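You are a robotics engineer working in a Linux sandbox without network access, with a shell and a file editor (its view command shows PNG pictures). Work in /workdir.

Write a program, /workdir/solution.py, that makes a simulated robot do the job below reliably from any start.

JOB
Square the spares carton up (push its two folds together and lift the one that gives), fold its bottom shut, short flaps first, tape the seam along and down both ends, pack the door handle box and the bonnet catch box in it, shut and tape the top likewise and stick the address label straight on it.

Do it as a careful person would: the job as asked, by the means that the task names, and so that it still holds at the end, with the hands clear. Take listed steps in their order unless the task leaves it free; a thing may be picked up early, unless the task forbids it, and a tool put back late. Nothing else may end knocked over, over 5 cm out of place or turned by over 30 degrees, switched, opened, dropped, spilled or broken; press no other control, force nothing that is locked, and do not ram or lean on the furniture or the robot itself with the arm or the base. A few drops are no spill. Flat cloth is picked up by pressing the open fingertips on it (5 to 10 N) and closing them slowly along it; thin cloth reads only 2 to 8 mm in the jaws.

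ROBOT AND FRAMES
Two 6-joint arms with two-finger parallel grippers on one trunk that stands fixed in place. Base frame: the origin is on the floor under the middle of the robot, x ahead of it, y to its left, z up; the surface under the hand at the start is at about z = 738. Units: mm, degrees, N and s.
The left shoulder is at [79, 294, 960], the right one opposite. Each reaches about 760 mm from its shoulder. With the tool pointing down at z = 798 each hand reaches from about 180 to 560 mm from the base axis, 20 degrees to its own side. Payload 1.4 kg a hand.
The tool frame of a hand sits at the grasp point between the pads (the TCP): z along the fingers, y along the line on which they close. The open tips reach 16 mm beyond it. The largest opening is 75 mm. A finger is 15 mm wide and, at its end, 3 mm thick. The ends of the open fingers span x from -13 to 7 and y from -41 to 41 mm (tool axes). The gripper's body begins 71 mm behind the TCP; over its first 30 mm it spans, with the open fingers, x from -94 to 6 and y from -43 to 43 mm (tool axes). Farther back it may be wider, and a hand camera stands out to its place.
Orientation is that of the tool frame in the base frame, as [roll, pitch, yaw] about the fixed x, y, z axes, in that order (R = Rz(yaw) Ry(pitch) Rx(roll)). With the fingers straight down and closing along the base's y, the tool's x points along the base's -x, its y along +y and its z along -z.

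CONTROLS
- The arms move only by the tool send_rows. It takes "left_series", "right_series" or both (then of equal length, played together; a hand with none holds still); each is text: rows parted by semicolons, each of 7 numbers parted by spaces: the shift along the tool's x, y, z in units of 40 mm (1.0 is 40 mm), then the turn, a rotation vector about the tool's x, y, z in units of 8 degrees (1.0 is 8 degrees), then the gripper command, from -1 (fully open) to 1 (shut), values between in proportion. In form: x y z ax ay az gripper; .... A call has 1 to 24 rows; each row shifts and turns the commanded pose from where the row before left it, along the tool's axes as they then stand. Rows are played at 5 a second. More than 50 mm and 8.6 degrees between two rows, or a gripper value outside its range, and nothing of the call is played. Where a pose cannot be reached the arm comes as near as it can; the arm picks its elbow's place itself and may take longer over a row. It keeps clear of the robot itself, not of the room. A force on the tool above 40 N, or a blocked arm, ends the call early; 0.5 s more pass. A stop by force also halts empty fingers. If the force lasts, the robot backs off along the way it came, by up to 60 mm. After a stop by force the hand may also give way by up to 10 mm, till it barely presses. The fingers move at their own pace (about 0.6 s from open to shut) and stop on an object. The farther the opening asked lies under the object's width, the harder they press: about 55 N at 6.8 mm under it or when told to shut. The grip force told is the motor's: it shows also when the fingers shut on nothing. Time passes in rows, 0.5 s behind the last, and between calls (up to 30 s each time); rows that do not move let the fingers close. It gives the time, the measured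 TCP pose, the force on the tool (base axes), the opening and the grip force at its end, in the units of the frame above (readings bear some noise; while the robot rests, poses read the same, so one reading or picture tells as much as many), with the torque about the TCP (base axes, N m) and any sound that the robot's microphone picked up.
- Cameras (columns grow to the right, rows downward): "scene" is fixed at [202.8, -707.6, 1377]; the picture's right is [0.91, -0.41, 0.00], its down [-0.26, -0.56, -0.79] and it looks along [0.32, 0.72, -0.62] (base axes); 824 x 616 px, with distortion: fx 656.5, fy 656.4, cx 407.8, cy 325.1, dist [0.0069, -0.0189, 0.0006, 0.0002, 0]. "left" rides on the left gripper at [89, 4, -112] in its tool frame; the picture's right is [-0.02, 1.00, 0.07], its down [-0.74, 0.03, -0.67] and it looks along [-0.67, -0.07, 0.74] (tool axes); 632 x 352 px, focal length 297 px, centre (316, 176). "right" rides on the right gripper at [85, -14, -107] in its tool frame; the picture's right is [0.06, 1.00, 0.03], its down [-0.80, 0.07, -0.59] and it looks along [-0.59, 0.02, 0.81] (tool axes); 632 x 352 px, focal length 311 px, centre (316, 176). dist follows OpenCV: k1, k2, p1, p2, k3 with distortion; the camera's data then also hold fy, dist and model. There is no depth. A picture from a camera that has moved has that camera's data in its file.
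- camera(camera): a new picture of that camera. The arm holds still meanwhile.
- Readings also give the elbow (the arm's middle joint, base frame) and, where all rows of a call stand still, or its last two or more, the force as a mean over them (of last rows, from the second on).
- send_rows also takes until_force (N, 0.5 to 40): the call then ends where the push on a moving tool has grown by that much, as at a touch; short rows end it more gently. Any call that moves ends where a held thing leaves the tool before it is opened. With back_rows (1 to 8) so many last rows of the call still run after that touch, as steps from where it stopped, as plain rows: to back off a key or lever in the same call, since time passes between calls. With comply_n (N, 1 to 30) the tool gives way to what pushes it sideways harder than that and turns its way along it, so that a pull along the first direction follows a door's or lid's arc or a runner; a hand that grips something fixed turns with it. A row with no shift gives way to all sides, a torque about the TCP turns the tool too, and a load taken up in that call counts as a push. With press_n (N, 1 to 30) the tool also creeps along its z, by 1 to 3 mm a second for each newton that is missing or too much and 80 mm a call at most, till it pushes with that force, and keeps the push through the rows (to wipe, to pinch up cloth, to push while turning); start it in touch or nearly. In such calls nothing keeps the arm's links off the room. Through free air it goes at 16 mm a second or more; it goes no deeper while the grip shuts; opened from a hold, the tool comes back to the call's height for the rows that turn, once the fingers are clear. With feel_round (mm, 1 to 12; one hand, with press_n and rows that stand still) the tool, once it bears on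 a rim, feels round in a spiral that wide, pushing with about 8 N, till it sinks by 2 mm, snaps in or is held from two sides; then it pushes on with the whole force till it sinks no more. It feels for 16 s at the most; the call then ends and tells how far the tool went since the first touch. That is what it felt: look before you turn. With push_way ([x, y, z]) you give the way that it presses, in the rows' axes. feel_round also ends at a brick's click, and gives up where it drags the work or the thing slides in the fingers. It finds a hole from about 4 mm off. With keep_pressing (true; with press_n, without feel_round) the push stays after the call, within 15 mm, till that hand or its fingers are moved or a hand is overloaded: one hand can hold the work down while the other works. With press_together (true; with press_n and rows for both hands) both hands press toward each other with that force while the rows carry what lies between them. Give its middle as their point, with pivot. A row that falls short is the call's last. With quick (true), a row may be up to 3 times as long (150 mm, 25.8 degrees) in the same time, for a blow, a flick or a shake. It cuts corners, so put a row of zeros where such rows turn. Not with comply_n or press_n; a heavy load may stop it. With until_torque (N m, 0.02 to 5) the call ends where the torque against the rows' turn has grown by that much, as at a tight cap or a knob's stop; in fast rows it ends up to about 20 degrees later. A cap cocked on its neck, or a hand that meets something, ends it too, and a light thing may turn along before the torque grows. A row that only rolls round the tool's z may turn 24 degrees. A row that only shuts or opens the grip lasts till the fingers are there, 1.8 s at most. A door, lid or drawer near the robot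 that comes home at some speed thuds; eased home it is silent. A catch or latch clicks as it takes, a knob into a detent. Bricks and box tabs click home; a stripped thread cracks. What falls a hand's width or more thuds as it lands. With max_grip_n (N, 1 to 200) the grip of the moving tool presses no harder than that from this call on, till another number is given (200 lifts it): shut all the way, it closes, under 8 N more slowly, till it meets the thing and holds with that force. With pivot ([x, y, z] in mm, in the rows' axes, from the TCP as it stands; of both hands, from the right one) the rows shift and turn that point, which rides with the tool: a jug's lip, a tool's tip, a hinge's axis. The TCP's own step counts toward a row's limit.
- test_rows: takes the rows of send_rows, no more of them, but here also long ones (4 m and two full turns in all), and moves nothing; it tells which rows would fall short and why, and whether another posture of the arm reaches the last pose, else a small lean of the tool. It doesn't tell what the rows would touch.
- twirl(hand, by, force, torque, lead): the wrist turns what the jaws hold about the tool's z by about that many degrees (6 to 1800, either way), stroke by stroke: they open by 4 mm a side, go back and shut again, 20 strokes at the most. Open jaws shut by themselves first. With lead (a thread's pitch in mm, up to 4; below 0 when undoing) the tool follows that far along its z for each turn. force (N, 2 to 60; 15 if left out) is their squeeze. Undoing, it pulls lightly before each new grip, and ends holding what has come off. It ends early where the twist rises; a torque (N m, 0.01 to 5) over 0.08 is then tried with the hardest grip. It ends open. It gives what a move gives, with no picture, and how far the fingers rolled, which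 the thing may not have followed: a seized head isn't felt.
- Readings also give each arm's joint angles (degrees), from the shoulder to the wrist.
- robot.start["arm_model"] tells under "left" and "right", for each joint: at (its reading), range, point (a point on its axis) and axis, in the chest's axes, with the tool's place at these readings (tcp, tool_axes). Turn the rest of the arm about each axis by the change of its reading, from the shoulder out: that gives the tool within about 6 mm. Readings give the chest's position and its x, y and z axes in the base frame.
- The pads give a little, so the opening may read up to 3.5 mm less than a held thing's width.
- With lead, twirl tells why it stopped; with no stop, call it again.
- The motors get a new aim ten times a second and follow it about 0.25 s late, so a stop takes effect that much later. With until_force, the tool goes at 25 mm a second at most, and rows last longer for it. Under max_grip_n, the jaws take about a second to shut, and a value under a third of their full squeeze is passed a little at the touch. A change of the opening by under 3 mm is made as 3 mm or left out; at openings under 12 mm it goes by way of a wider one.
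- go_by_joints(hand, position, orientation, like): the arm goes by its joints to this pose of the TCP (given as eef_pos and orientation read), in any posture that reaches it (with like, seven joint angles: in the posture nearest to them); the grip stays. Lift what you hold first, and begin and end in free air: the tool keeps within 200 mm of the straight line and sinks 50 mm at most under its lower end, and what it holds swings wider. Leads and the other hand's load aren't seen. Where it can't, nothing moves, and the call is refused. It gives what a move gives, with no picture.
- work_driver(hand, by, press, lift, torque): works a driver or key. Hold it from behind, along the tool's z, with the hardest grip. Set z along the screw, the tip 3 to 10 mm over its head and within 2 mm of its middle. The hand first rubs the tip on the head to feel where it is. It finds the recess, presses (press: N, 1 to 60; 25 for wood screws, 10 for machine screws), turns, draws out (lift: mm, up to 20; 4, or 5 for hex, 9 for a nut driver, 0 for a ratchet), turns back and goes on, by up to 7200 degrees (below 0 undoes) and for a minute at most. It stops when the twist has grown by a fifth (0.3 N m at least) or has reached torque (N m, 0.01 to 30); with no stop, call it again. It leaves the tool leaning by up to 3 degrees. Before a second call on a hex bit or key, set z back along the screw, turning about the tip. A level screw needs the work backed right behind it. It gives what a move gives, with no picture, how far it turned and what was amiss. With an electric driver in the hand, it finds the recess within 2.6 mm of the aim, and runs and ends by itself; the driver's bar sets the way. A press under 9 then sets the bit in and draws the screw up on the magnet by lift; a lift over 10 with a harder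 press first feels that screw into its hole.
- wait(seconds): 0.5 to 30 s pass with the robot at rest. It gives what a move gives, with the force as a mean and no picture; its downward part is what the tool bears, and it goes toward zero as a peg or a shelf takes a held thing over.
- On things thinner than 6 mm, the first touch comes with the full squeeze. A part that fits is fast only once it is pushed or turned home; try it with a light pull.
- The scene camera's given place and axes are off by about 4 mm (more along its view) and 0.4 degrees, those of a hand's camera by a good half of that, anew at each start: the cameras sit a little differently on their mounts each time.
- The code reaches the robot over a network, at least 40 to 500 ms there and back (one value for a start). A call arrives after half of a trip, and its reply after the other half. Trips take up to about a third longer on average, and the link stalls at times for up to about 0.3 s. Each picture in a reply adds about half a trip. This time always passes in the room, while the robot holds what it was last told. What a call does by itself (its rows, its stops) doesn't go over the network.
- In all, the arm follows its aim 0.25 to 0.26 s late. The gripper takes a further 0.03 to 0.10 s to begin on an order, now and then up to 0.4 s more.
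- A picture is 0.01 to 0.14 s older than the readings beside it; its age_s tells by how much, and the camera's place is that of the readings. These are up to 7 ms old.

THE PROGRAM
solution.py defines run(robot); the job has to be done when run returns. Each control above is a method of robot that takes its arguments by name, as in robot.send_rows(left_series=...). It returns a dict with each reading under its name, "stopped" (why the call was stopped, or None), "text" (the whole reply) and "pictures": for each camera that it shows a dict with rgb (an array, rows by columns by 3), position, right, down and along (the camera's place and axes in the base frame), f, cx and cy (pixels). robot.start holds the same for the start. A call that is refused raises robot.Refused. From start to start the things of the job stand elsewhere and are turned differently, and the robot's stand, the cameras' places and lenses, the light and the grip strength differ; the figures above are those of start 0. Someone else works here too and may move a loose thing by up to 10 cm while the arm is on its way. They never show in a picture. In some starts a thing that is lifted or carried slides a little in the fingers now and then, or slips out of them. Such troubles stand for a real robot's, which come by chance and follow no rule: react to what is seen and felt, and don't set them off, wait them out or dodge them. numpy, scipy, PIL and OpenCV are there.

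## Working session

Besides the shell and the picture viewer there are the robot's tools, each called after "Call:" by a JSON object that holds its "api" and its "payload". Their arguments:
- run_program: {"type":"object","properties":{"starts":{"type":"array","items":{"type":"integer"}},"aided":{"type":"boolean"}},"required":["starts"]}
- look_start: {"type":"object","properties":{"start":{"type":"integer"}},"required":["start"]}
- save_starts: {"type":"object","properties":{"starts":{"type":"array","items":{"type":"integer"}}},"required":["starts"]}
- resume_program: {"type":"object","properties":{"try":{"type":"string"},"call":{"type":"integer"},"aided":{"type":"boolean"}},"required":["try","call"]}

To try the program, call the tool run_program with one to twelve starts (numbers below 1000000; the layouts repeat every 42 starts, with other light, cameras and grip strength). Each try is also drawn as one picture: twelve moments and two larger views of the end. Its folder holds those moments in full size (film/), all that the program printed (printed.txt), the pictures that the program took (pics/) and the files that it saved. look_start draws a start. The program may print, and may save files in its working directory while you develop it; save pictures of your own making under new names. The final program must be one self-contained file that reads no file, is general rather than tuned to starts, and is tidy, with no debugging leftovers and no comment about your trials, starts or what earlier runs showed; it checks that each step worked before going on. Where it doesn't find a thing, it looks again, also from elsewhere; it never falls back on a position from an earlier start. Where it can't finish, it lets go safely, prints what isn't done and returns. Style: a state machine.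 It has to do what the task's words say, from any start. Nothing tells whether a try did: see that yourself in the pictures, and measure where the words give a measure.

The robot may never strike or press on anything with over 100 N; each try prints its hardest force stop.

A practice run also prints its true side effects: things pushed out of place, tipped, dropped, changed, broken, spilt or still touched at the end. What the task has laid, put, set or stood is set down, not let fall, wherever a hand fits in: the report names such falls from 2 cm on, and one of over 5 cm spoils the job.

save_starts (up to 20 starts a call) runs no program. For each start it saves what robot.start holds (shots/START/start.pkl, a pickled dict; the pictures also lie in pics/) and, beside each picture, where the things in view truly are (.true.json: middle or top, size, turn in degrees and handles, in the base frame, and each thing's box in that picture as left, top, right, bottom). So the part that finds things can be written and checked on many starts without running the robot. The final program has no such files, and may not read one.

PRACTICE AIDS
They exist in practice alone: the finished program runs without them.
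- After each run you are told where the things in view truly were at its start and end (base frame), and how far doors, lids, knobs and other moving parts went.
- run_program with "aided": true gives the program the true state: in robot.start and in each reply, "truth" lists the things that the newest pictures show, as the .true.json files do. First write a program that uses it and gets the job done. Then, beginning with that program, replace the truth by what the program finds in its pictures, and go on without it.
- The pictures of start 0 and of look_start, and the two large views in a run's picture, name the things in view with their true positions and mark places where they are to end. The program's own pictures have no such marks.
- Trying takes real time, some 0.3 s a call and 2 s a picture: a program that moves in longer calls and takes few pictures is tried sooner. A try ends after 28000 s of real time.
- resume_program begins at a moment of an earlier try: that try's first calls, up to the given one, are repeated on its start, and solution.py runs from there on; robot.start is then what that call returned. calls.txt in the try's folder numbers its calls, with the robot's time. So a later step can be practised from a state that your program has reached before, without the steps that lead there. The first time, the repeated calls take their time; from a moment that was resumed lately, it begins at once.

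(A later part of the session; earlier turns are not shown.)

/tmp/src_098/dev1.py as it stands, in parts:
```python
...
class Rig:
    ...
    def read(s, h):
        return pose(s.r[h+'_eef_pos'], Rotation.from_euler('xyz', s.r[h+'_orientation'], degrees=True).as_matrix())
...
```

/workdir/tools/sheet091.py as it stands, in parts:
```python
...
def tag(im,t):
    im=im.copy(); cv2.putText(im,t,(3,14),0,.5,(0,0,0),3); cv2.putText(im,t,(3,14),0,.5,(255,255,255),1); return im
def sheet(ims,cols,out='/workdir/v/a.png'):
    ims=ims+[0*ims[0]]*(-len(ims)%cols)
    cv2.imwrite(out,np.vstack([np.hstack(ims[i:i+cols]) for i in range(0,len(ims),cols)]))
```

View /workdir/runs/098_start412/film.png

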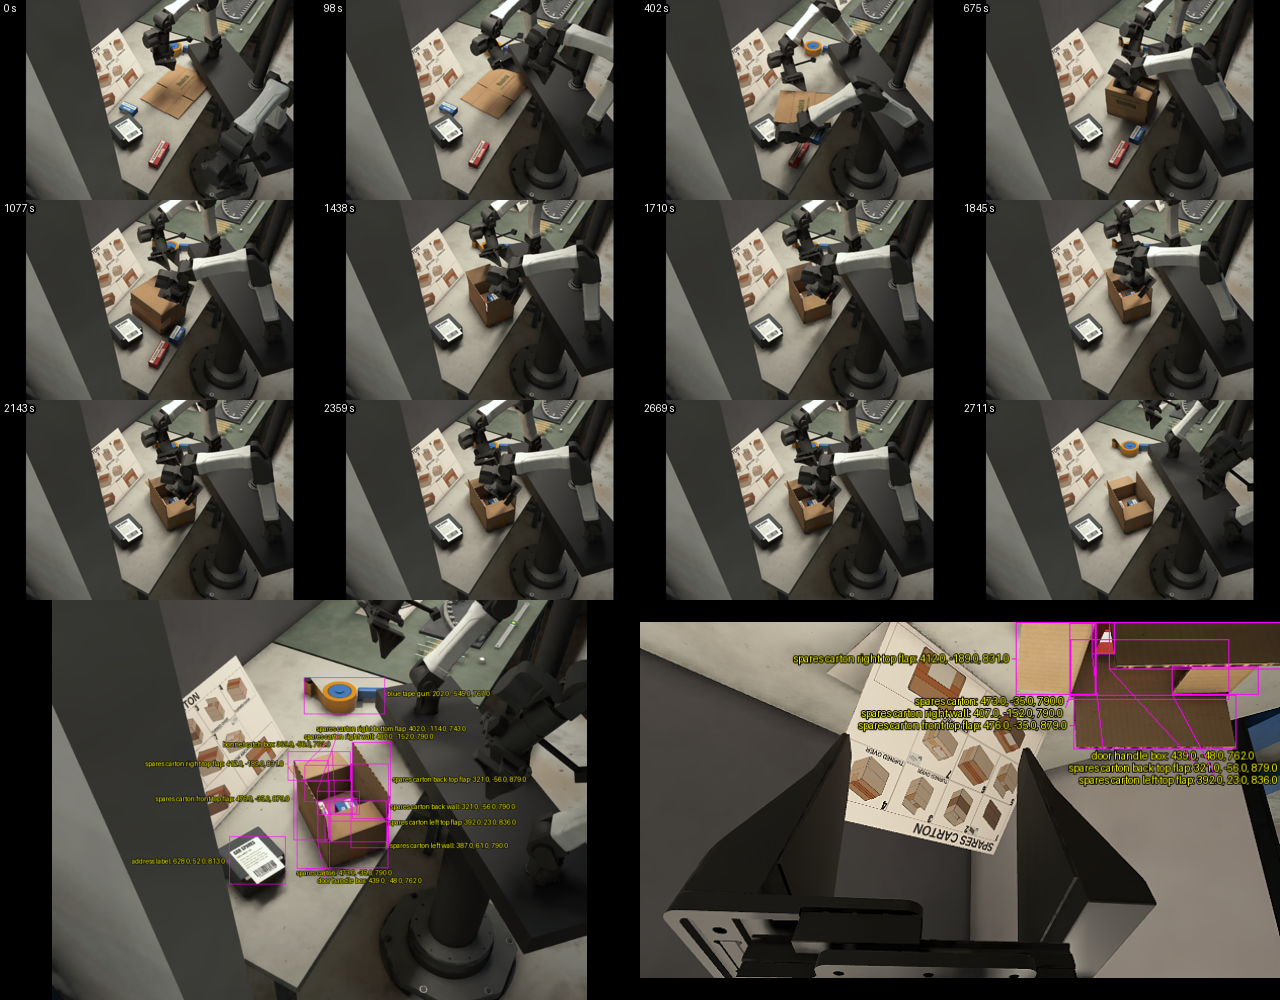

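```bash
cd /workdir; ls runs/098_start412 runs/098_start412/film; ls runs/098_start412/pics | grep png | tr '\n' ' ' | cut -c1-4000; grep -n camera runs/098_start412/calls.txt | awk '{printf "%s@%s ", NR, $2}' | cut -c600-3000; sed -n 688,742p src/job.py; cat tools/sheet091.py
```

```text
runs/098_start412:
calls.txt
film
film.png
pics
printed.txt
solution.py

runs/098_start412/film:
00_0s.png
01_98s.png
02_402s.png
03_675s.png
04_1077s.png
05_1438s.png
06_1710s.png
07_1845s.png
08_2143s.png
09_2359s.png
10_2669s.png
11_2711s.png
000_left.png 000_right.png 000_scene.png 005_left.png 006_right.png 007_scene.png 011_right.png 014_right.png 018_right.png 023_right.png 027_right.png 030_right.png 034_right.png 038_right.png 041_right.png 046_right.png 049_right.png 054_right.png 058_right.png 061_right.png 065_right.png 069_right.png 072_right.png 076_right.png 082_right.png 086_right.png 089_right.png 093_right.png 096_right.png 1020_left.png 1024_right.png 1026_scene.png 102_left.png 1031_left.png 1034_right.png 1036_scene.png 1064_left.png 1068_right.png 106_left.png 1070_scene.png 1075_left.png 1078_right.png 1080_scene.png 1108_left.png 1112_right.png 1114_scene.png 111_left.png 1121_left.png 1124_right.png 1126_scene.png 114_left.png 1154_left.png 1158_right.png 1160_scene.png 1167_left.png 1170_right.png 1172_scene.png 118_left.png 1200_left.png 1204_right.png 1206_scene.png 1215_left.png 1218_right.png 121_left.png 1220_scene.png 1248_left.png 1252_right.png 1254_scene.png 1263_left.png 1266_right.png 1268_scene.png 126_left.png 129_left.png 133_left.png 136_left.png 139_left.png 143_left.png 146_left.png 149_left.png 152_left.png 156_left.png 159_left.png 163_left.png 168_left.png 172_left.png 175_left.png 181_right.png 185_right.png 191_right.png 207_left.png 211_right.png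 213_scene.png 227_left.png 232_right.png 234_scene.png 237_left.png 240_right.png 242_scene.png 260_left.png 264_right.png 266_scene.png 281_left.png 284_right.png 286_scene.png 317_left.png 321_right.png 323_scene.png 334_left.png 339_right.png 341_scene.png 357_left.png 360_right.png 362_scene.png 384_left.png 388_right.png 390_scene.png 401_left.png 405_right.png 408_scene.png 411_right.png 417_right.png 433_right.png 440_right.png 448_left.png 450_scene.png 458_left.png 516_left.png 520_right.png 522_scene.png 526_left.png 529_right.png 541_left.png 546_right.png 548_scene.png 560_left.png 564_right.png 566_scene.png 582_left.png 585_right.png 587_scene.png 600_left.png 603_right.png 605_scene.png 621_left.png 627_left.png 643_left.png 646_right.png 648_scene.png 651_left.png 663_left.png 667_right.png 669_scene.png 672_left.png 678_left.png 693_left.png 699_right.png 714_left.png 718_right.png 720_scene.png 732_left.png 736_right.png 738_scene.png 749_left.png 753_right.png 755_scene.png 785_left.png 789_right.png 791_scene.png 796_left.png 799_right.png 801_scene.png 812_left.png 816_right.png 818_scene.png 847_left.png 852_right.png 854_scene.png 861_left.png 864_right.png 866_scene.png 894_left.png 898_right.png 900_scene.png 907_left.png 910_right.png 912_scene.png 940_left.png 944_right.png 946_scene.png 953_left.png 956_right.png 958_scene.png 969_left.png 973_right.png 975_scene.png 986_left.png 990_right.png 992_scene.png 
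71@585.1 72@632.9 73@638.6 74@640.3 75@701.6 76@706.8 77@708.5 78@737.8 79@744.9 80@746.5 81@754.3 82@769.9 83@794.4 84@808.6 85@822.6 86@824.3 87@845.4 88@965.7 89@974.0 90@975.8 91@988.5 92@993.0 93@1022.2 94@1029.4 95@1031.0 96@1069.0 97@1075.5 98@1077.3 99@1112.8 100@1119.2 101@1120.9 102@1148.5 103@1154.4 104@1156.2 105@1189.4 106@1198.1 107@1232.8 108@1238.8 109@1240.5 110@1252.2 111@1281.4 112@1288.3 113@1290.0 114@1303.5 115@1322.0 116@1344.9 117@1356.4 118@1391.5 119@1396.3 120@1398.0 121@1430.0 122@1435.9 123@1437.6 124@1466.3 125@1473.1 126@1474.8 127@1559.8 128@1564.8 129@1566.4 130@1578.4 131@1581.2 132@1582.9 133@1614.4 134@1621.2 135@1622.8 136@1707.8 137@1712.6 138@1714.3 139@1729.8 140@1732.6 141@1734.3 142@1818.0 143@1823.0 144@1824.7 145@1840.5 146@1843.2 147@1844.9 148@1929.7 149@1935.2 150@1936.9 151@1952.1 152@1955.2 153@1956.8 154@1988.5 155@1995.5 156@1997.2 157@2026.9 158@2033.4 159@2035.1 160@2120.5 161@2125.6 162@2127.2 163@2138.8 164@2141.6 165@2143.3 166@2226.7 167@2231.6 168@2233.3 169@2244.7 170@2247.4 171@2249.1 172@2332.3 173@2337.4 174@2339.2 175@2354.1 176@2356.8 177@2358.5 178@2441.1 179@2446.2 180@2447.9 181@2462.2 182@2465.1 183@2466.8 184@2550.2 185@2555.7 186@2557.3 187@2574.8 188@2577.7 189@2579.4 190@2662.1 191@2667.3 192@2669.0 193@2687.4 194@2690.3 195@2692.0 
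            raise Trouble("the carton does not stand")
        return "fold_short"

    def fold_short(self):
        """Holds the tube square by its short flaps, and folds them in so far that they stay down."""
        carton, rig = self.carton, self.rig
        self.slide(self.stand_for("short"))
        carton.skew = 90.0
        rests = {hand: getattr(carton, hand) for hand in HANDS}
        gripping = [hand for hand in HANDS if rests[hand] <= UPRIGHT]
        first, second = sorted(HANDS, key=lambda hand: max(rests[hand], UPRIGHT))
        ways = self.plan_both(partial(folding_way, carton), FOLDING,
                              lambda hand, side, tilt, lean: tilt + abs(lean) / 3)
        self.begin(ways, **{hand: 60 if hand in gripping else FOLDING_OPENING for hand in HANDS})
        self.along(ways, 1, 3)
        for hand in reversed(gripping):
            rig.jaws(**{hand: 0})
        for hand, end, between in ((first, 10, ways[first][13:]), (second, 8, ways[first][18:13:-1])):
            rig.jaws(**{hand: FOLDING_OPENING})
            rig.bend(hand, ways[hand][3:end], -carton.hinge(hand)[:3, 1])
            rig.follow(12, **{first: between})
        self.along(ways, 7, 12)
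        rig.wait(14)
        self.along(ways, 12, 16, 10)
        carton.left = carton.right = 85.0
        self.locate(carton)
        if min(carton.left, carton.right) < 66:
            raise Trouble("the short flaps do not stay down")
        return "fold_long"

    def fold_long(self):
        """Folds the long flaps in over the short ones."""
        carton, rig = self.carton, self.rig
        self.slide(self.stand_for("long"))
        if max(carton.back, carton.front) < 28 and min(carton.left, carton.right) < 58:
            return "fold_short"
        if carton.back < 28:
            hinge = carton.hinge("back")
            ways = {"left": self.plan("left", partial(tucking_way, hinge), TUCKING, [carton]),
                    "right": self.plan("right", partial(pinning_way, hinge), PINNING, [carton])}
            self.begin(ways, left=40, right=75)
            self.along(ways, 1, 2, 12)
            rig.jaws(left=0)
            rig.go(8, right=ways["right"][2])
            rig.follow(8, 4, left=ways["left"][2:5])
            rig.wait(10)
            rig.go(left=ways["left"][5])
            rig.jaws(left=40)
            rig.go(12, left=ways["left"][6], right=ways["right"][0])
            carton.back = 35.0
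            self.locate(carton)
        self.crease()
        self.locate(carton)
        if min(carton.back, carton.front) < 42:
            raise Trouble("the long flaps do not stay down")
import sys,glob,cv2,numpy as np,re
def scenes(d): return sorted(glob.glob(d+'/pics/*_scene.png'),key=lambda p:int(re.findall(r'(\d+)_scene',p)[0]))
def tag(im,t):
    im=im.copy(); cv2.putText(im,t,(3,14),0,.5,(0,0,0),3); cv2.putText(im,t,(3,14),0,.5,(255,255,255),1); return im
def sheet(ims,cols,out='/workdir/v/a.png'):
    ims=ims+[0*ims[0]]*(-len(ims)%cols)
    cv2.imwrite(out,np.vstack([np.hstack(ims[i:i+cols]) for i in range(0,len(ims),cols)]))
```

```bash
cd /workdir && cat > /tmp/s.py <<'E'
exec(open('/workdir/tools/sheet091.py').read())
d='runs/098_start412/pics/'
ims=[]
for n in (605,648,669,720,738,755,791,854):
    im=cv2.imread(d+'%d_scene.png'%n)[170:420,290:560]
    ims.append(tag(cv2.resize(np.clip(im*1.4,0,255).astype('uint8'),None,fx=1.3,fy=1.3),str(n)))
sheet(ims,4)
ims=[tag(cv2.resize(cv2.imread(d+n+'.png'),(474,264)),n) for n in ('714_left','718_right','732_left','736_right','749_left','753_right','785_left','789_right','799_right')]
sheet(ims,3,'v/b.png')
E
python3 /tmp/s.py; grep -n "def folding_way" -A32 src/ways.py; grep -n "UPRIGHT\|FOLDING" src/*.py | head; sed -n '/^class Carton/,$p' src/things.py
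```

```text
135:def folding_way(carton, hand, side, tilt, lean):
136-    """The jaws come down over an upright short flap, or else beside its wall. The outer finger
137-    pushes the flap far into the carton; then the hand goes back, and down beside the wall."""
138-    def beside(*places):
139-        return [touch(hinge, stance(side, tilt, lean), (36 * side, *place)) for place in places]
140-
141-    hinge, rest, askew = carton.hinge(hand), getattr(carton, hand), tilt * (hand == "left")
142-    held = hinge @ flap_grip(36 * side, side, lean, -askew, 62)
143-    inward = -0.7 * askew * hinge[:3, 1]
144-    way = [shifted(held, inward + 52 * Z), shifted(held, inward), held]
145-    if rest > UPRIGHT:
146-        way = beside((40, 90), (40, -18), (24, -18))
147-    for a, force in ((-8, 0), (20, 5), (35, 5), (50, 5), (70, 5), (90, 5), (115, 5), (135, 5), (148, 6),
148-                     (120, 3), (90, 0), (50, 0), (10, 0)):
149-        point = rot(X, a) @ (36 * side, 5, 56) - rot(X, -tilt) @ Y * FOLDING_OPENING / 2
150-        way.append(touch(hinge, stance(side, tilt, np.interp(a, (0, 90), (lean, 3 * side))), point,
151-                         flap_push(a, rest, force)))
152-    return way + beside((-5, 88), (40, 80), (40, -18), (24, -18))
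153-
154-
155-FOLDING = (EITHER, (16, 21), (0, 12, -12, 24, -24))
156-FOLDING_OPENING, UPRIGHT = 36, 20
157-
158-
159-def creasing_way(hinge, rest, second, side, lean):
160-    """A hand pushes a long flap in and holds it down. The second one first backs its wall."""
161-    fold = [((0, 30, 55),)] + [(rot(X, a) @ (0, 7, 55), flap_push(a, rest, 10 if a == 90 else 6.5))
162-                               for a in (0, 20, 35, 50, 62, 75, 90)]
163-    backing = [((0, out, -15),) for out in (30, *[7] * 7, 30)]
164-    path = backing + fold if second else fold + [(fold[-1][0], -13 * Z)] * len(backing)
165-    path += [((0, -50, 30),), ((0, -30, 55),), ((0, 30, 55),)]
166-    return [touch(hinge, stance(side, 35, lean), *station) for station in path]
167-
src/job.py:697:        gripping = [hand for hand in HANDS if rests[hand] <= UPRIGHT]
src/job.py:698:        first, second = sorted(HANDS, key=lambda hand: max(rests[hand], UPRIGHT))
src/job.py:699:        ways = self.plan_both(partial(folding_way, carton), FOLDING,
src/job.py:701:        self.begin(ways, **{hand: 60 if hand in gripping else FOLDING_OPENING for hand in HANDS})
src/job.py:706:            rig.jaws(**{hand: FOLDING_OPENING})
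src/ways.py:145:    if rest > UPRIGHT:
src/ways.py:149:        point = rot(X, a) @ (36 * side, 5, 56) - rot(X, -tilt) @ Y * FOLDING_OPENING / 2
src/ways.py:155:FOLDING = (EITHER, (16, 21), (0, 12, -12, 24, -24))
src/ways.py:156:FOLDING_OPENING, UPRIGHT = 36, 20
src/ways.py:329:    moves = {"short": [(hand, partial(folding_way, carton, hand), FOLDING) for hand in HANDS],
class Carton(Thing):
    """A tube of 210 by 150 mm inside, with x along its length. Lying, its top points along y.
    Standing, each side names the angle by which its upper flap is folded in."""

    name, size, sure = "carton", (364, 254, 14), 0.2

    def __init__(self):
        super().__init__()
        self.lying, self.skew, self.lower = True, 2.0, 0
        self.right = self.back = self.left = self.front = 0.0

    @classmethod
    def standing(cls, frame, lower):
        carton = cls()
        carton.lying, carton.skew, carton.lower = False, 90.0, lower
        carton.put(frame)
        return carton

    @property
    def tube(self):
        """The frame in the middle of the tube, with z toward the end that is worked on."""
        if self.lying:
            return self.frame @ pose(Z * (CARD + 75 * sin(self.skew)), rot(X, 90))
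        return self.frame @ pose(Z * self.waist)

    @property
    def waist(self):
        """The height of its middle when it stands: on its bottom, or on its open flaps."""
        return 54.5 if self.lower else 127

    @property
    def middle(self):
        return self.tube[:3, 3]

    @property
    def top(self):
        return self.tube @ pose(54 * Z)

    def walls(self):
        """For each side, in the tube's frame: the hinge of its flap (x along it, y outward,
        z up), half its length and half its height."""
        across, out = vec(cos(self.skew), sin(self.skew), 0), vec(sin(self.skew), -cos(self.skew), 0)
        places = [(105 * X, out, 75, 46.7), (75 * across, Y, 105, 50.6)]
        places += [(-middle, -outward, *sizes) for middle, outward, *sizes in places]
        return {side: (level(*middle[:2], height, heading(outward) - 90), length, height)
                for side, (middle, outward, length, height) in zip(SIDES, places)}

    def hinge(self, side):
        return self.tube @ self.walls()[side][0]

    def panels(self, tube):
        """The blocks of the upper flap, the wall and the lower flap of each side."""
        panels = []
        for side, (hinge, length, height) in self.walls().items():
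            hinge, flap = tube @ hinge, ((2.5 - length, 0, 0), (length - 2.5, CARD, FLAP))
            under = pose(-2 * height * Z, rot(Y, 180) @ rot(X, self.lower))
            panels += [block(hinge @ pose(R=rot(X, getattr(self, side))), *flap),
                       block(hinge, (-length, 0, -2 * height), (length, CARD, 0)),
                       block(hinge @ under, *flap)]
        return panels

    def blocks(self):
        return super().blocks() if self.skew < 20 else self.panels(self.tube)

    def parts(self):
        return [(apply(frame, CUBE * half), "card")
                for frame, half in self.panels(inv(self.frame) @ self.tube)]

    def guesses(self):
        """Only the open tube is so narrow and tall that it may have toppled."""
        guesses = [copy.copy(self), copy.copy(self)]
        guesses[1].lying = not self.lying
        return guesses[:1 if self.skew < 20 or self.lower else 2]

    def sketch(self):
        if self.skew < 20:
            return [(slab((-180, -126, 0), (180, 126, 10)), "card"),
                    (slab((25, -6, 12), (125, 20, 12)), "ink")]
        return [(slab((-108, -78, 0), (108, 78, 100)), "card")]

    def edge_support(self, views, side):
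        """How well the pictures show the edges of a flap where other panels do not hide them."""
        panels = self.panels(self.tube)
        frame, half = panels.pop(3 * SIDES.index(side))
        ends = [((-1, 1), (1, 1), 16), ((-1, -.4), (-1, 1), 5), ((1, -.4), (1, 1), 5)]
        rim = [np.linspace((a[0], y, a[1]), (b[0], y, b[1]), n) for a, b, n in ends for y in (-1, 1)]
        points = apply(frame, np.vstack(rim) * half)
        along = np.vstack([np.gradient(line, axis=0) for line in rim]) @ frame[:3, :3].T
        frames, halves = np.array([inv(f) for f, _ in panels]), np.array([[h] for _, h in panels])
        total = 0
        for view in views:
            start = apply(frames, points)
            sight = apply(frames, view.place[None, :3, 3]) - start + 1e-9
            near, far = np.sort([(-halves - start) / sight, (halves - start) / sight], 0)
            hidden = np.any(np.maximum(near.max(-1), 0.01) < far.min(-1), 0)
            x, y = unit(view.pixels(points + along) - view.pixels(points) + 1e-9).T
            across, down = view.sample(view.slopes, points[None])[0].T
            edge = np.clip((np.abs(across * y - down * x) - np.abs(across * x + down * y)) / 0.07, 0, 1)
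            total += (edge - 0.25) @ (view.sample(view.free, points[None])[0] * ~hidden)
        return total

    def evidence(self, views, sides=SIDES):
        return super().evidence(views) + sum(self.edge_support(views, side) for side in sides)

    def read_flaps(self, views):
        """Fits the flaps one by one, once from where they are taken to be and once from upright."""
        def merit(side, angle):
            setattr(self, side, angle)
            return self.evidence(views, [side])

        readings = []
        for _ in range(2):
            for side in SIDES:
                setattr(self, side, max(np.arange(-18.0, 115, 3), key=partial(merit, side)))
            readings.append((self.evidence(views), [getattr(self, side) for side in SIDES]))
            self.set_flaps(0.0, self.lower)
        vars(self).update(zip(SIDES, max(readings)[1]))

    def set_flaps(self, upper, lower):
        vars(self).update(dict.fromkeys(SIDES, upper), lower=lower)

    def contains(self, thing):
        return np.all(np.abs(apply(inv(self.frame), thing.middle)[:2]) < (105, 75))

    def tape_contrast(self, views):
        """Down the left end, along the top and down the right end: by how much the colour of the
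        seam differs from that of the card on both sides; NaN where no picture shows it."""
        faces = [(pose((-109, 0, -26), rot(Y, -90)), 16), (np.eye(4), 96), (pose((109, 0, -26), rot(Y, 90)), 16)]
        contrasts = []
        for face, half in faces:
            face, contrast = self.top @ face, vec(np.nan)
            grid = apply(face, [[(x, y + dy, 0) for y in (-43, 0, 43) for dy in range(-9, 10, 3)]
                                for x in range(-half, half + 1, 8)])
            for view in views:
                if unit(view.place[:3, 3] - face[:3, 3]) @ face[:3, 2] > 0.3:
                    strips = np.log(view.sample(view.rgb, grid).reshape(-1, 3, 7, 3).mean(2) + 8)
                    strips[view.sample(view.free, grid).reshape(-1, 3, 7).min(2) < 0.99] = np.nan
                    contrast = np.fmax(contrast, np.fmin(*np.linalg.norm(np.diff(strips, axis=1), axis=2).T))
            contrasts.append(contrast)
        return contrasts

    def open_to(self, skew):
        """Opens the lying tube about its lower wall."""
        self.put(self.frame @ pose(75 * (cos(skew) - cos(self.skew)) * X))
        self.skew = skew

    def search(self, views, reach, others=()):
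        yaw = self.yaw
        super().search(views, reach, others)
        if self.skew >= 20:
            self.yaw = yaw

    def fit(self, views):
        def merit(skew):
            self.open_to(skew)
            return self.support(views)[0]

        if self.lying:
            self.set_flaps(0.0, self.lower)
            self.open_to(90.0 if self.lower else max((2.0, 30.0, 55.0, 85.0), key=merit))
        self.refine(views, x=15, y=15, yaw=6)
        if self.skew >= 20:
            for _ in range(2):
                if not self.lying:
                    self.read_flaps(views)
                self.refine(views, x=5, y=5, yaw=3, skew=4)
        if self.lying and not 20 <= self.skew < 150:
            self.skew = 2.0
            self.refine(views, x=5, y=5, yaw=3)


class Bench:
    """The bench of 1100 by 800 mm. Its frame lies at the front corner by the side wall, with x
    toward the back wall."""

    def __init__(self, views, z):
        self.plane = vec(0, 0, z)
        grid = np.moveaxis(np.mgrid[-1400:1400:4.0, -1400:1400:4.0, z:z + 0.5][..., 0], 0, -1)
        total, count = 0, 1
        for view in views:
            seen = cv2.erode(view.sample(view.free, grid), np.ones((3, 3)))[..., None] > 0.99
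            shade = view.sample(np.log(view.rgb.mean(2) + 18), grid)
            total, count = total + seen * np.dstack(np.gradient(shade)), count + seen
        best = -np.inf
        for yaw in range(-65, 30):
            turn = cv2.getRotationMatrix2D((350, 350), -yaw, 1)
            inward, sideways = np.moveaxis(
                cv2.warpAffine(total / count, turn, (700, 700)) @ rot(Z, yaw)[:2, :2], -1, 0)
            front, back = [np.cumsum(np.clip((sign * inward - 2 * abs(sideways)) / 0.1, 0, 1), 1)
                           for sign in (1, -1)]
            side = np.cumsum(np.clip((abs(sideways) - 2 * abs(inward)) / 0.05, 0, 1), 0)
            front, back, side = [cv2.dilate(edge, np.ones((3, 3))) + edge for edge in (
                front[:, 275:] - front[:, :-275], back[:, 275:] - back[:, :-275],
                side[200:] - side[:-200])]
            score = front[:-200] + back[200:] + side[:, 275:] + side[:, :-275]
            if score.max() > best:
                best, (i, j) = score.max(), np.unravel_index(score.argmax(), score.shape)
                self.frame = level(*rot(Z, yaw) @ grid[i, j + 275], yaw)

    def level_with(self, things):
        """Lays the top through the feet of some things."""
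        feet = np.array([thing.frame[:3, 3] for thing in things])
        spread = feet - feet.mean(0)
        slope = np.linalg.solve(spread[:, :2].T @ spread[:, :2] + 150 ** 2 * np.eye(2),
                                spread[:, :2].T @ spread[:, 2])
        self.plane = np.r_[slope, feet.mean(0) @ np.r_[-slope, 1]]

    def at(self, x, y, yaw=0):
        return level(x, y, self.plane @ (x, y, 1), yaw)

    def places(self, xs, ys, yaws):
        return np.array([self.at(*place) for place in itertools.product(xs, ys, yaws)])

    def beyond(self):
        """Blocks that fill the room around the top."""
        return [block(self.frame, (x - 2000, y - 2000, -500), (x + 2000, y + 2000, 500))
                for x, y in ((-2000, 0), (2800, 0), (0, 2000), (0, -3100))]

    def blocks(self):
        top = pose(Z * self.plane[2], axes(np.r_[-self.plane[:2], 1], X))
        return [block(top, (-500, -1500, -700), (1500, 1500, 0)),
                block(self.frame, (60, -10, -700), (900, 200, 1500)),
                block(self.frame, (790, -2000, -700), (1000, 200, 1500))]
```

View /workdir/v/a.png

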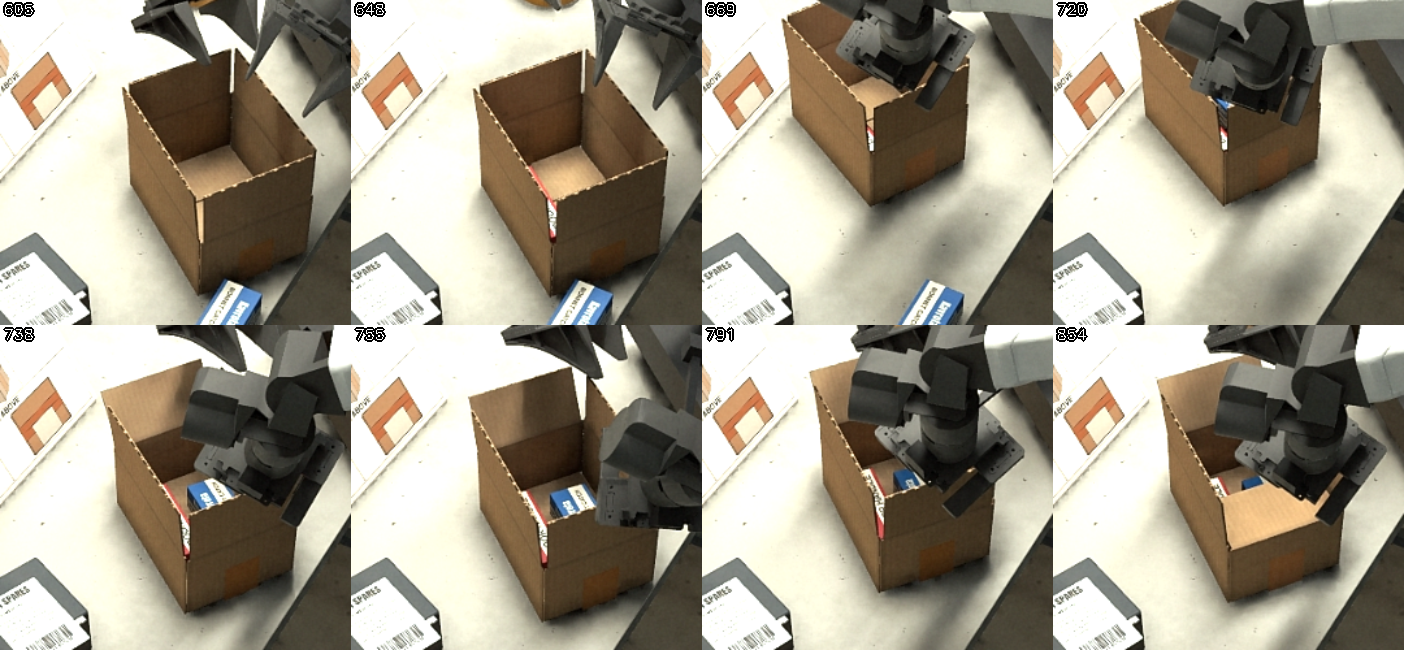

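View /workdir/v/b.png

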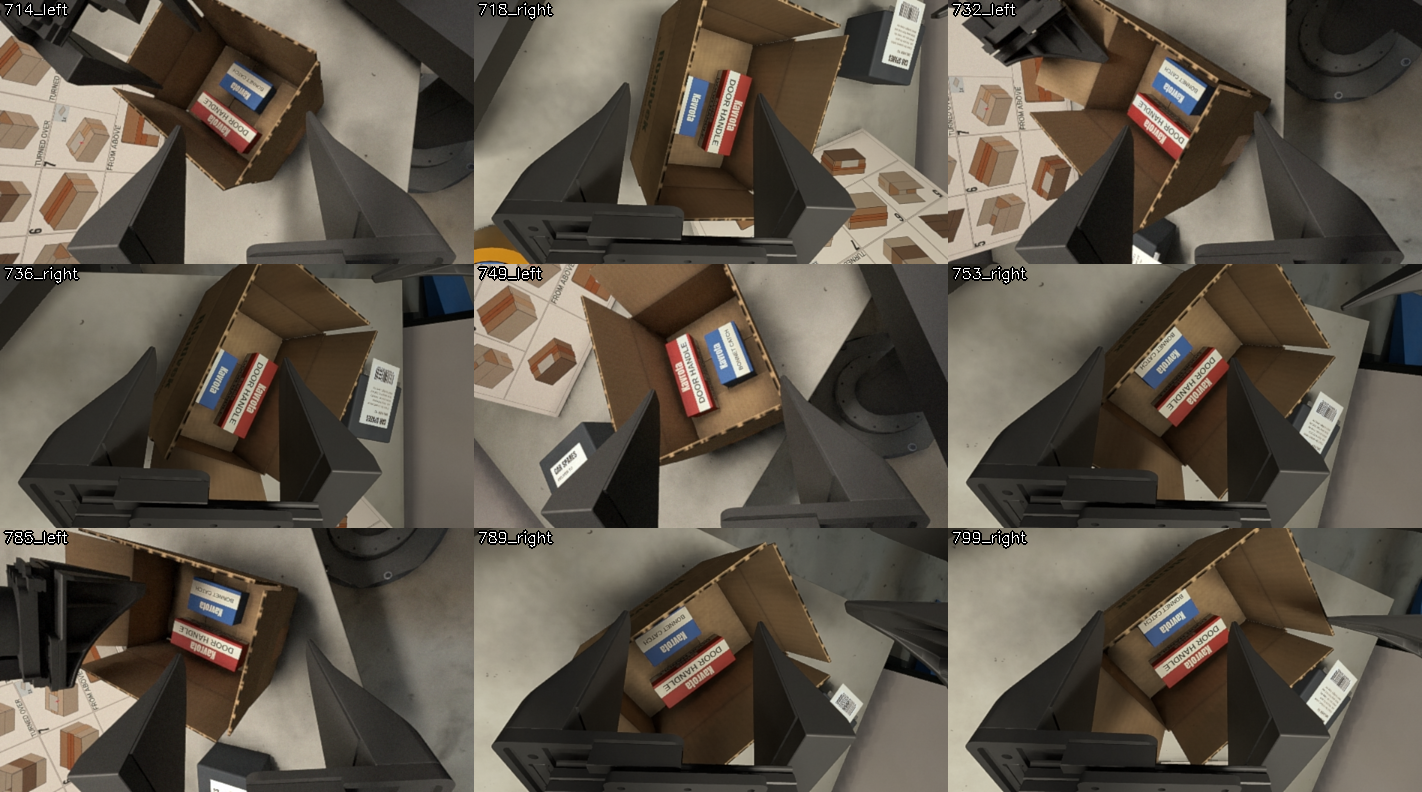

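```bash
cd /workdir && sed -n 712,740p runs/098_start412/calls.txt; grep -n "def sliding_way" -A22 src/ways.py; grep -n "^SLIDING" src/ways.py; sed -n 1,20p src/ways.py; grep -n "def stance" -A12 src/*.py | head -40; grep -n "def touch" -A10 src/*.py | head -30; grep -n "def flap_grip" -A8 src/ways.py; grep -n "def flap_push" -A8 src/ways.py; sed -n 92,106p src/job.py; sed -n 136,198p src/job.py
```

```text
712 1497.9 s send_rows
713 1500.5 s send_rows
714 1501.8 s send_rows
715 1503.4 s send_rows
716 1504.4 s send_rows
717 1508.2 s send_rows
718 1513.8 s send_rows
719 1516.0 s send_rows
720 1517.2 s send_rows
721 1519.0 s send_rows
722 1521.4 s send_rows
723 1522.8 s send_rows
724 1524.2 s send_rows
725 1525.9 s send_rows
726 1531.4 s send_rows
727 1536.0 s send_rows
728 1550.8 s wait
729 1555.4 s send_rows
730 1557.1 s send_rows
731 1558.2 s send_rows
732 1559.5 s wait
733 1559.8 s camera
734 1562.0 s send_rows
735 1563.2 s send_rows
736 1564.5 s wait
737 1564.8 s camera
738 1566.2 s wait
739 1566.4 s camera
740 1574.5 s send_rows
112:def sliding_way(carton, goal, hand, *option):
113-    at = partial(clamp, hand, turn=stance(*option), across=0, height=carton.middle[2] - carton.z + 20)
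114-    return [at(carton.frame, gap=25), at(carton.frame), at(carton.frame, squeeze=7),
115-            at(goal, squeeze=7), at(goal), at(goal, gap=25)]
116-
117-
118-SLIDING = (EITHER, (22, 35, 45), (-45, -35, -25, -15, 15, 25, 35, 45))
119-
120-
121-def turning_way(carton, aside, hand, *option):
122-    """Lifted by two points below its middle and aside of it, the carton swings over; it is then
123-    rolled on to its base."""
124-    path = [(0, 91, 25), (0, 91)] + [(across, height, 0, 7) for across, height in (
125-        (0, 91), (10, 105), (10, 118), (0, 128), (-10, 140), (-27, 143), (-27, 128), (-2, 124),
126-        (28, 112), (58, 96), (68, 88))] + [(68, 88), (68, 88, 30)]
127-    return [clamp(hand, carton.frame @ pose(-aside * Y), stance(*option), *station) for station in path]
128-
129-
130-def flap_push(angle, rest, force):
131-    """The push, in the hinge's frame, that bends a flap from its rest to an angle."""
132-    return -force * np.clip((angle - rest + 4) / 24, 0, 1) * rot(X, min(angle, 130)) @ Y
133-
134-
118:SLIDING = (EITHER, (22, 35, 45), (-45, -35, -25, -15, 15, 25, 35, 45))


# ---------------------------------------------------------------- ways of the hands
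# Edges have frames like the flaps' hinges: x along the edge, y outward, z up.

EITHER = (1, -1)
OUTWARD = {"left": -1, "right": 1}          # each hand's end of the carton, along its x


def stance(side, tilt, lean=0, twist=0):
    """A hand over an edge: its camera toward side * x, tilted outward, leaning toward x."""
    return rot(Z, twist) @ rot(X, -tilt) @ rot(Y, lean) @ axes(-Z, side * X)


def touch(frame, turn, point, push=NO_PUSH):
    """The station with the fingertips at a point; turn, point and push are given in the frame."""
    return frame @ tip_at(vec(*point), turn), frame[:3, :3] @ vec(*push)


def reaching(hand, point, pitch, roll):
src/ways.py:10:def stance(side, tilt, lean=0, twist=0):
src/ways.py-11-    """A hand over an edge: its camera toward side * x, tilted outward, leaning toward x."""
src/ways.py-12-    return rot(Z, twist) @ rot(X, -tilt) @ rot(Y, lean) @ axes(-Z, side * X)
src/ways.py-13-
src/ways.py-14-
src/ways.py-15-def touch(frame, turn, point, push=NO_PUSH):
src/ways.py-16-    """The station with the fingertips at a point; turn, point and push are given in the frame."""
src/ways.py-17-    return frame @ tip_at(vec(*point), turn), frame[:3, :3] @ vec(*push)
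src/ways.py-18-
src/ways.py-19-
src/ways.py-20-def reaching(hand, point, pitch, roll):
src/ways.py-21-    """A hand over a point, its fingers pitched away from its shoulder."""
src/ways.py-22-    return rot(Z, heading(point - BASE[hand])) @ rot(Y, -pitch) @ TOOL_DOWN @ rot(Z, roll)
src/ways.py:15:def touch(frame, turn, point, push=NO_PUSH):
src/ways.py-16-    """The station with the fingertips at a point; turn, point and push are given in the frame."""
src/ways.py-17-    return frame @ tip_at(vec(*point), turn), frame[:3, :3] @ vec(*push)
src/ways.py-18-
src/ways.py-19-
src/ways.py-20-def reaching(hand, point, pitch, roll):
src/ways.py-21-    """A hand over a point, its fingers pitched away from its shoulder."""
src/ways.py-22-    return rot(Z, heading(point - BASE[hand])) @ rot(Y, -pitch) @ TOOL_DOWN @ rot(Z, roll)
src/ways.py-23-
src/ways.py-24-
src/ways.py-25-def dragging_way(hand, points, press, pitch, roll):
77:def flap_grip(x, side, lean, fold=0, depth=50):
78-    """A hand that holds a flap by its faces, in the frame of the hinge."""
79-    return pose(R=rot(X, fold)) @ pose((x, CARD / 2, depth), stance(side, 0, lean))
80-
81-
82-def standing_way(carton, goal, side, lean, turn):
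83-    """The lying tube is taken by its upper bottom flap and stood on its top flaps."""
84-    hinge, upright = carton.walls()["back"][0], goal @ level(0, 0, carton.waist, turn)
85-    enter = carton.hinge("back") @ pose(flap_grip(-15, side, lean, -8)[:3, 3], stance(side, 25, lean))
130:def flap_push(angle, rest, force):
131-    """The push, in the hinge's frame, that bends a flap from its rest to an angle."""
132-    return -force * np.clip((angle - rest + 4) / 24, 0, 1) * rot(X, min(angle, 130)) @ Y
133-
134-
135-def folding_way(carton, hand, side, tilt, lean):
136-    """The jaws come down over an upright short flap, or else beside its wall. The outer finger
137-    pushes the flap far into the carton; then the hand goes back, and down beside the wall."""
138-    def beside(*places):
        return self.bench.blocks() + self.blocks(*but) if self.leaflet else UNSEEN_ROOM

    def rest(self, hand):
        self.rig.travel(hand, link_frames(hand, REST[hand])[-1], self.room())

    def travel(self, hand, goal):
        """If the hand finds no free way, first the other hand and then this one go to rest."""
        for mover in (other_hand(hand), hand):
            with suppress(NoRoom):
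                return self.rig.travel(hand, goal, self.room())
            if not self.arms[mover].busy:
                with suppress(NoRoom):
                    self.rest(mover)
        return self.rig.travel(hand, goal, self.room())

    def along(self, ways, first, last, step=8):
        self.rig.follow(step, 5, **{hand: way[first:last] for hand, way in ways.items()})

    def look_over(self, thing, hands, attempt=0):
        views, turn = [], rot(Z, 55 * attempt * (-1) ** attempt)
        for hand in hands:
            toward = unit((BASE[hand] - thing.middle) * (1, 1, 0))
            place = thing.middle + Z * (330 + 25 * attempt) + turn @ toward * thing.stand_off
            place[0] = max(place[0], 200)
            with suppress(NoRoom):
                views += self.eyes.look_at(hand, thing.middle, place, self.room(),
                                           turn @ thing.frame[:3, 0] * (thing is self.gun))
        return views + (self.eyes.look("scene") if thing is self.carton or attempt else [])

    def find_in(self, views, thing, reach=170):
        alike = [other for other in self.things() if other.name != thing.name
                 and (other is self.gun or other is self.feeder and not isinstance(thing, Carton))]
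        return thing.follow([view.without(alike) for view in views], self.bench, reach,
                            self.bench.beyond() + [part for other in alike for part in other.blocks()])

    def scan(self, hand):
        """Takes pictures of all of the bench that a hand can look at."""
        views = []
        for x, y in SURVEY[hand]:
            target = vec(x, y, 760)
            place = target + 370 * Z + 150 * unit(BASE[hand] - target) * (x > 200)
            with suppress(NoRoom):
                views += self.eyes.look_at(hand, target, place, self.room())
        return views

    def locate(self, thing, hands=HANDS):
        """Looks where a thing is now; if it is not seen, it looks again from elsewhere."""
        for attempt, reach in enumerate((170, 250, 500, 700)):
            views = self.look_over(thing, hands, attempt)
            if attempt == 3:
                views += self.scan(hands[-1])
            if views and self.find_in(views, thing, reach):
                return views
        raise Trouble(f"the {thing.name} was not found")

    def find_any_way(self, views, thing, reach):
        """Finds a thing of which it is not known on which face it lies."""
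        found = [guess for guess in thing.guesses() if views and self.find_in(views, guess, reach)]
        if found:
            vars(thing).update(vars(max(found, key=lambda guess: guess.evidence(views))))
        return bool(found)

    def locate_either_way(self):
        views = self.look_over(self.carton, HANDS)
        return views if self.find_any_way(views, self.carton, 250) else self.locate(self.carton)

    def locate_fallen(self, thing):
        """Looks from several sides where a thing has come to rest, and on which face."""
        views, found = [], False
        for attempt in range(3):
            views += self.look_over(thing, [nearer_hand(thing)], attempt)
            if attempt == 1 and not found:
                views += self.scan("right") + self.scan("left")
            shown = [view.without([self.leaflet] + [self.carton] * (thing is self.gun)) for view in views]
            found = self.find_any_way(shown, thing, 250 if found else 700)
        if not found:
            raise Trouble(f"the {thing.name} was not found")
```

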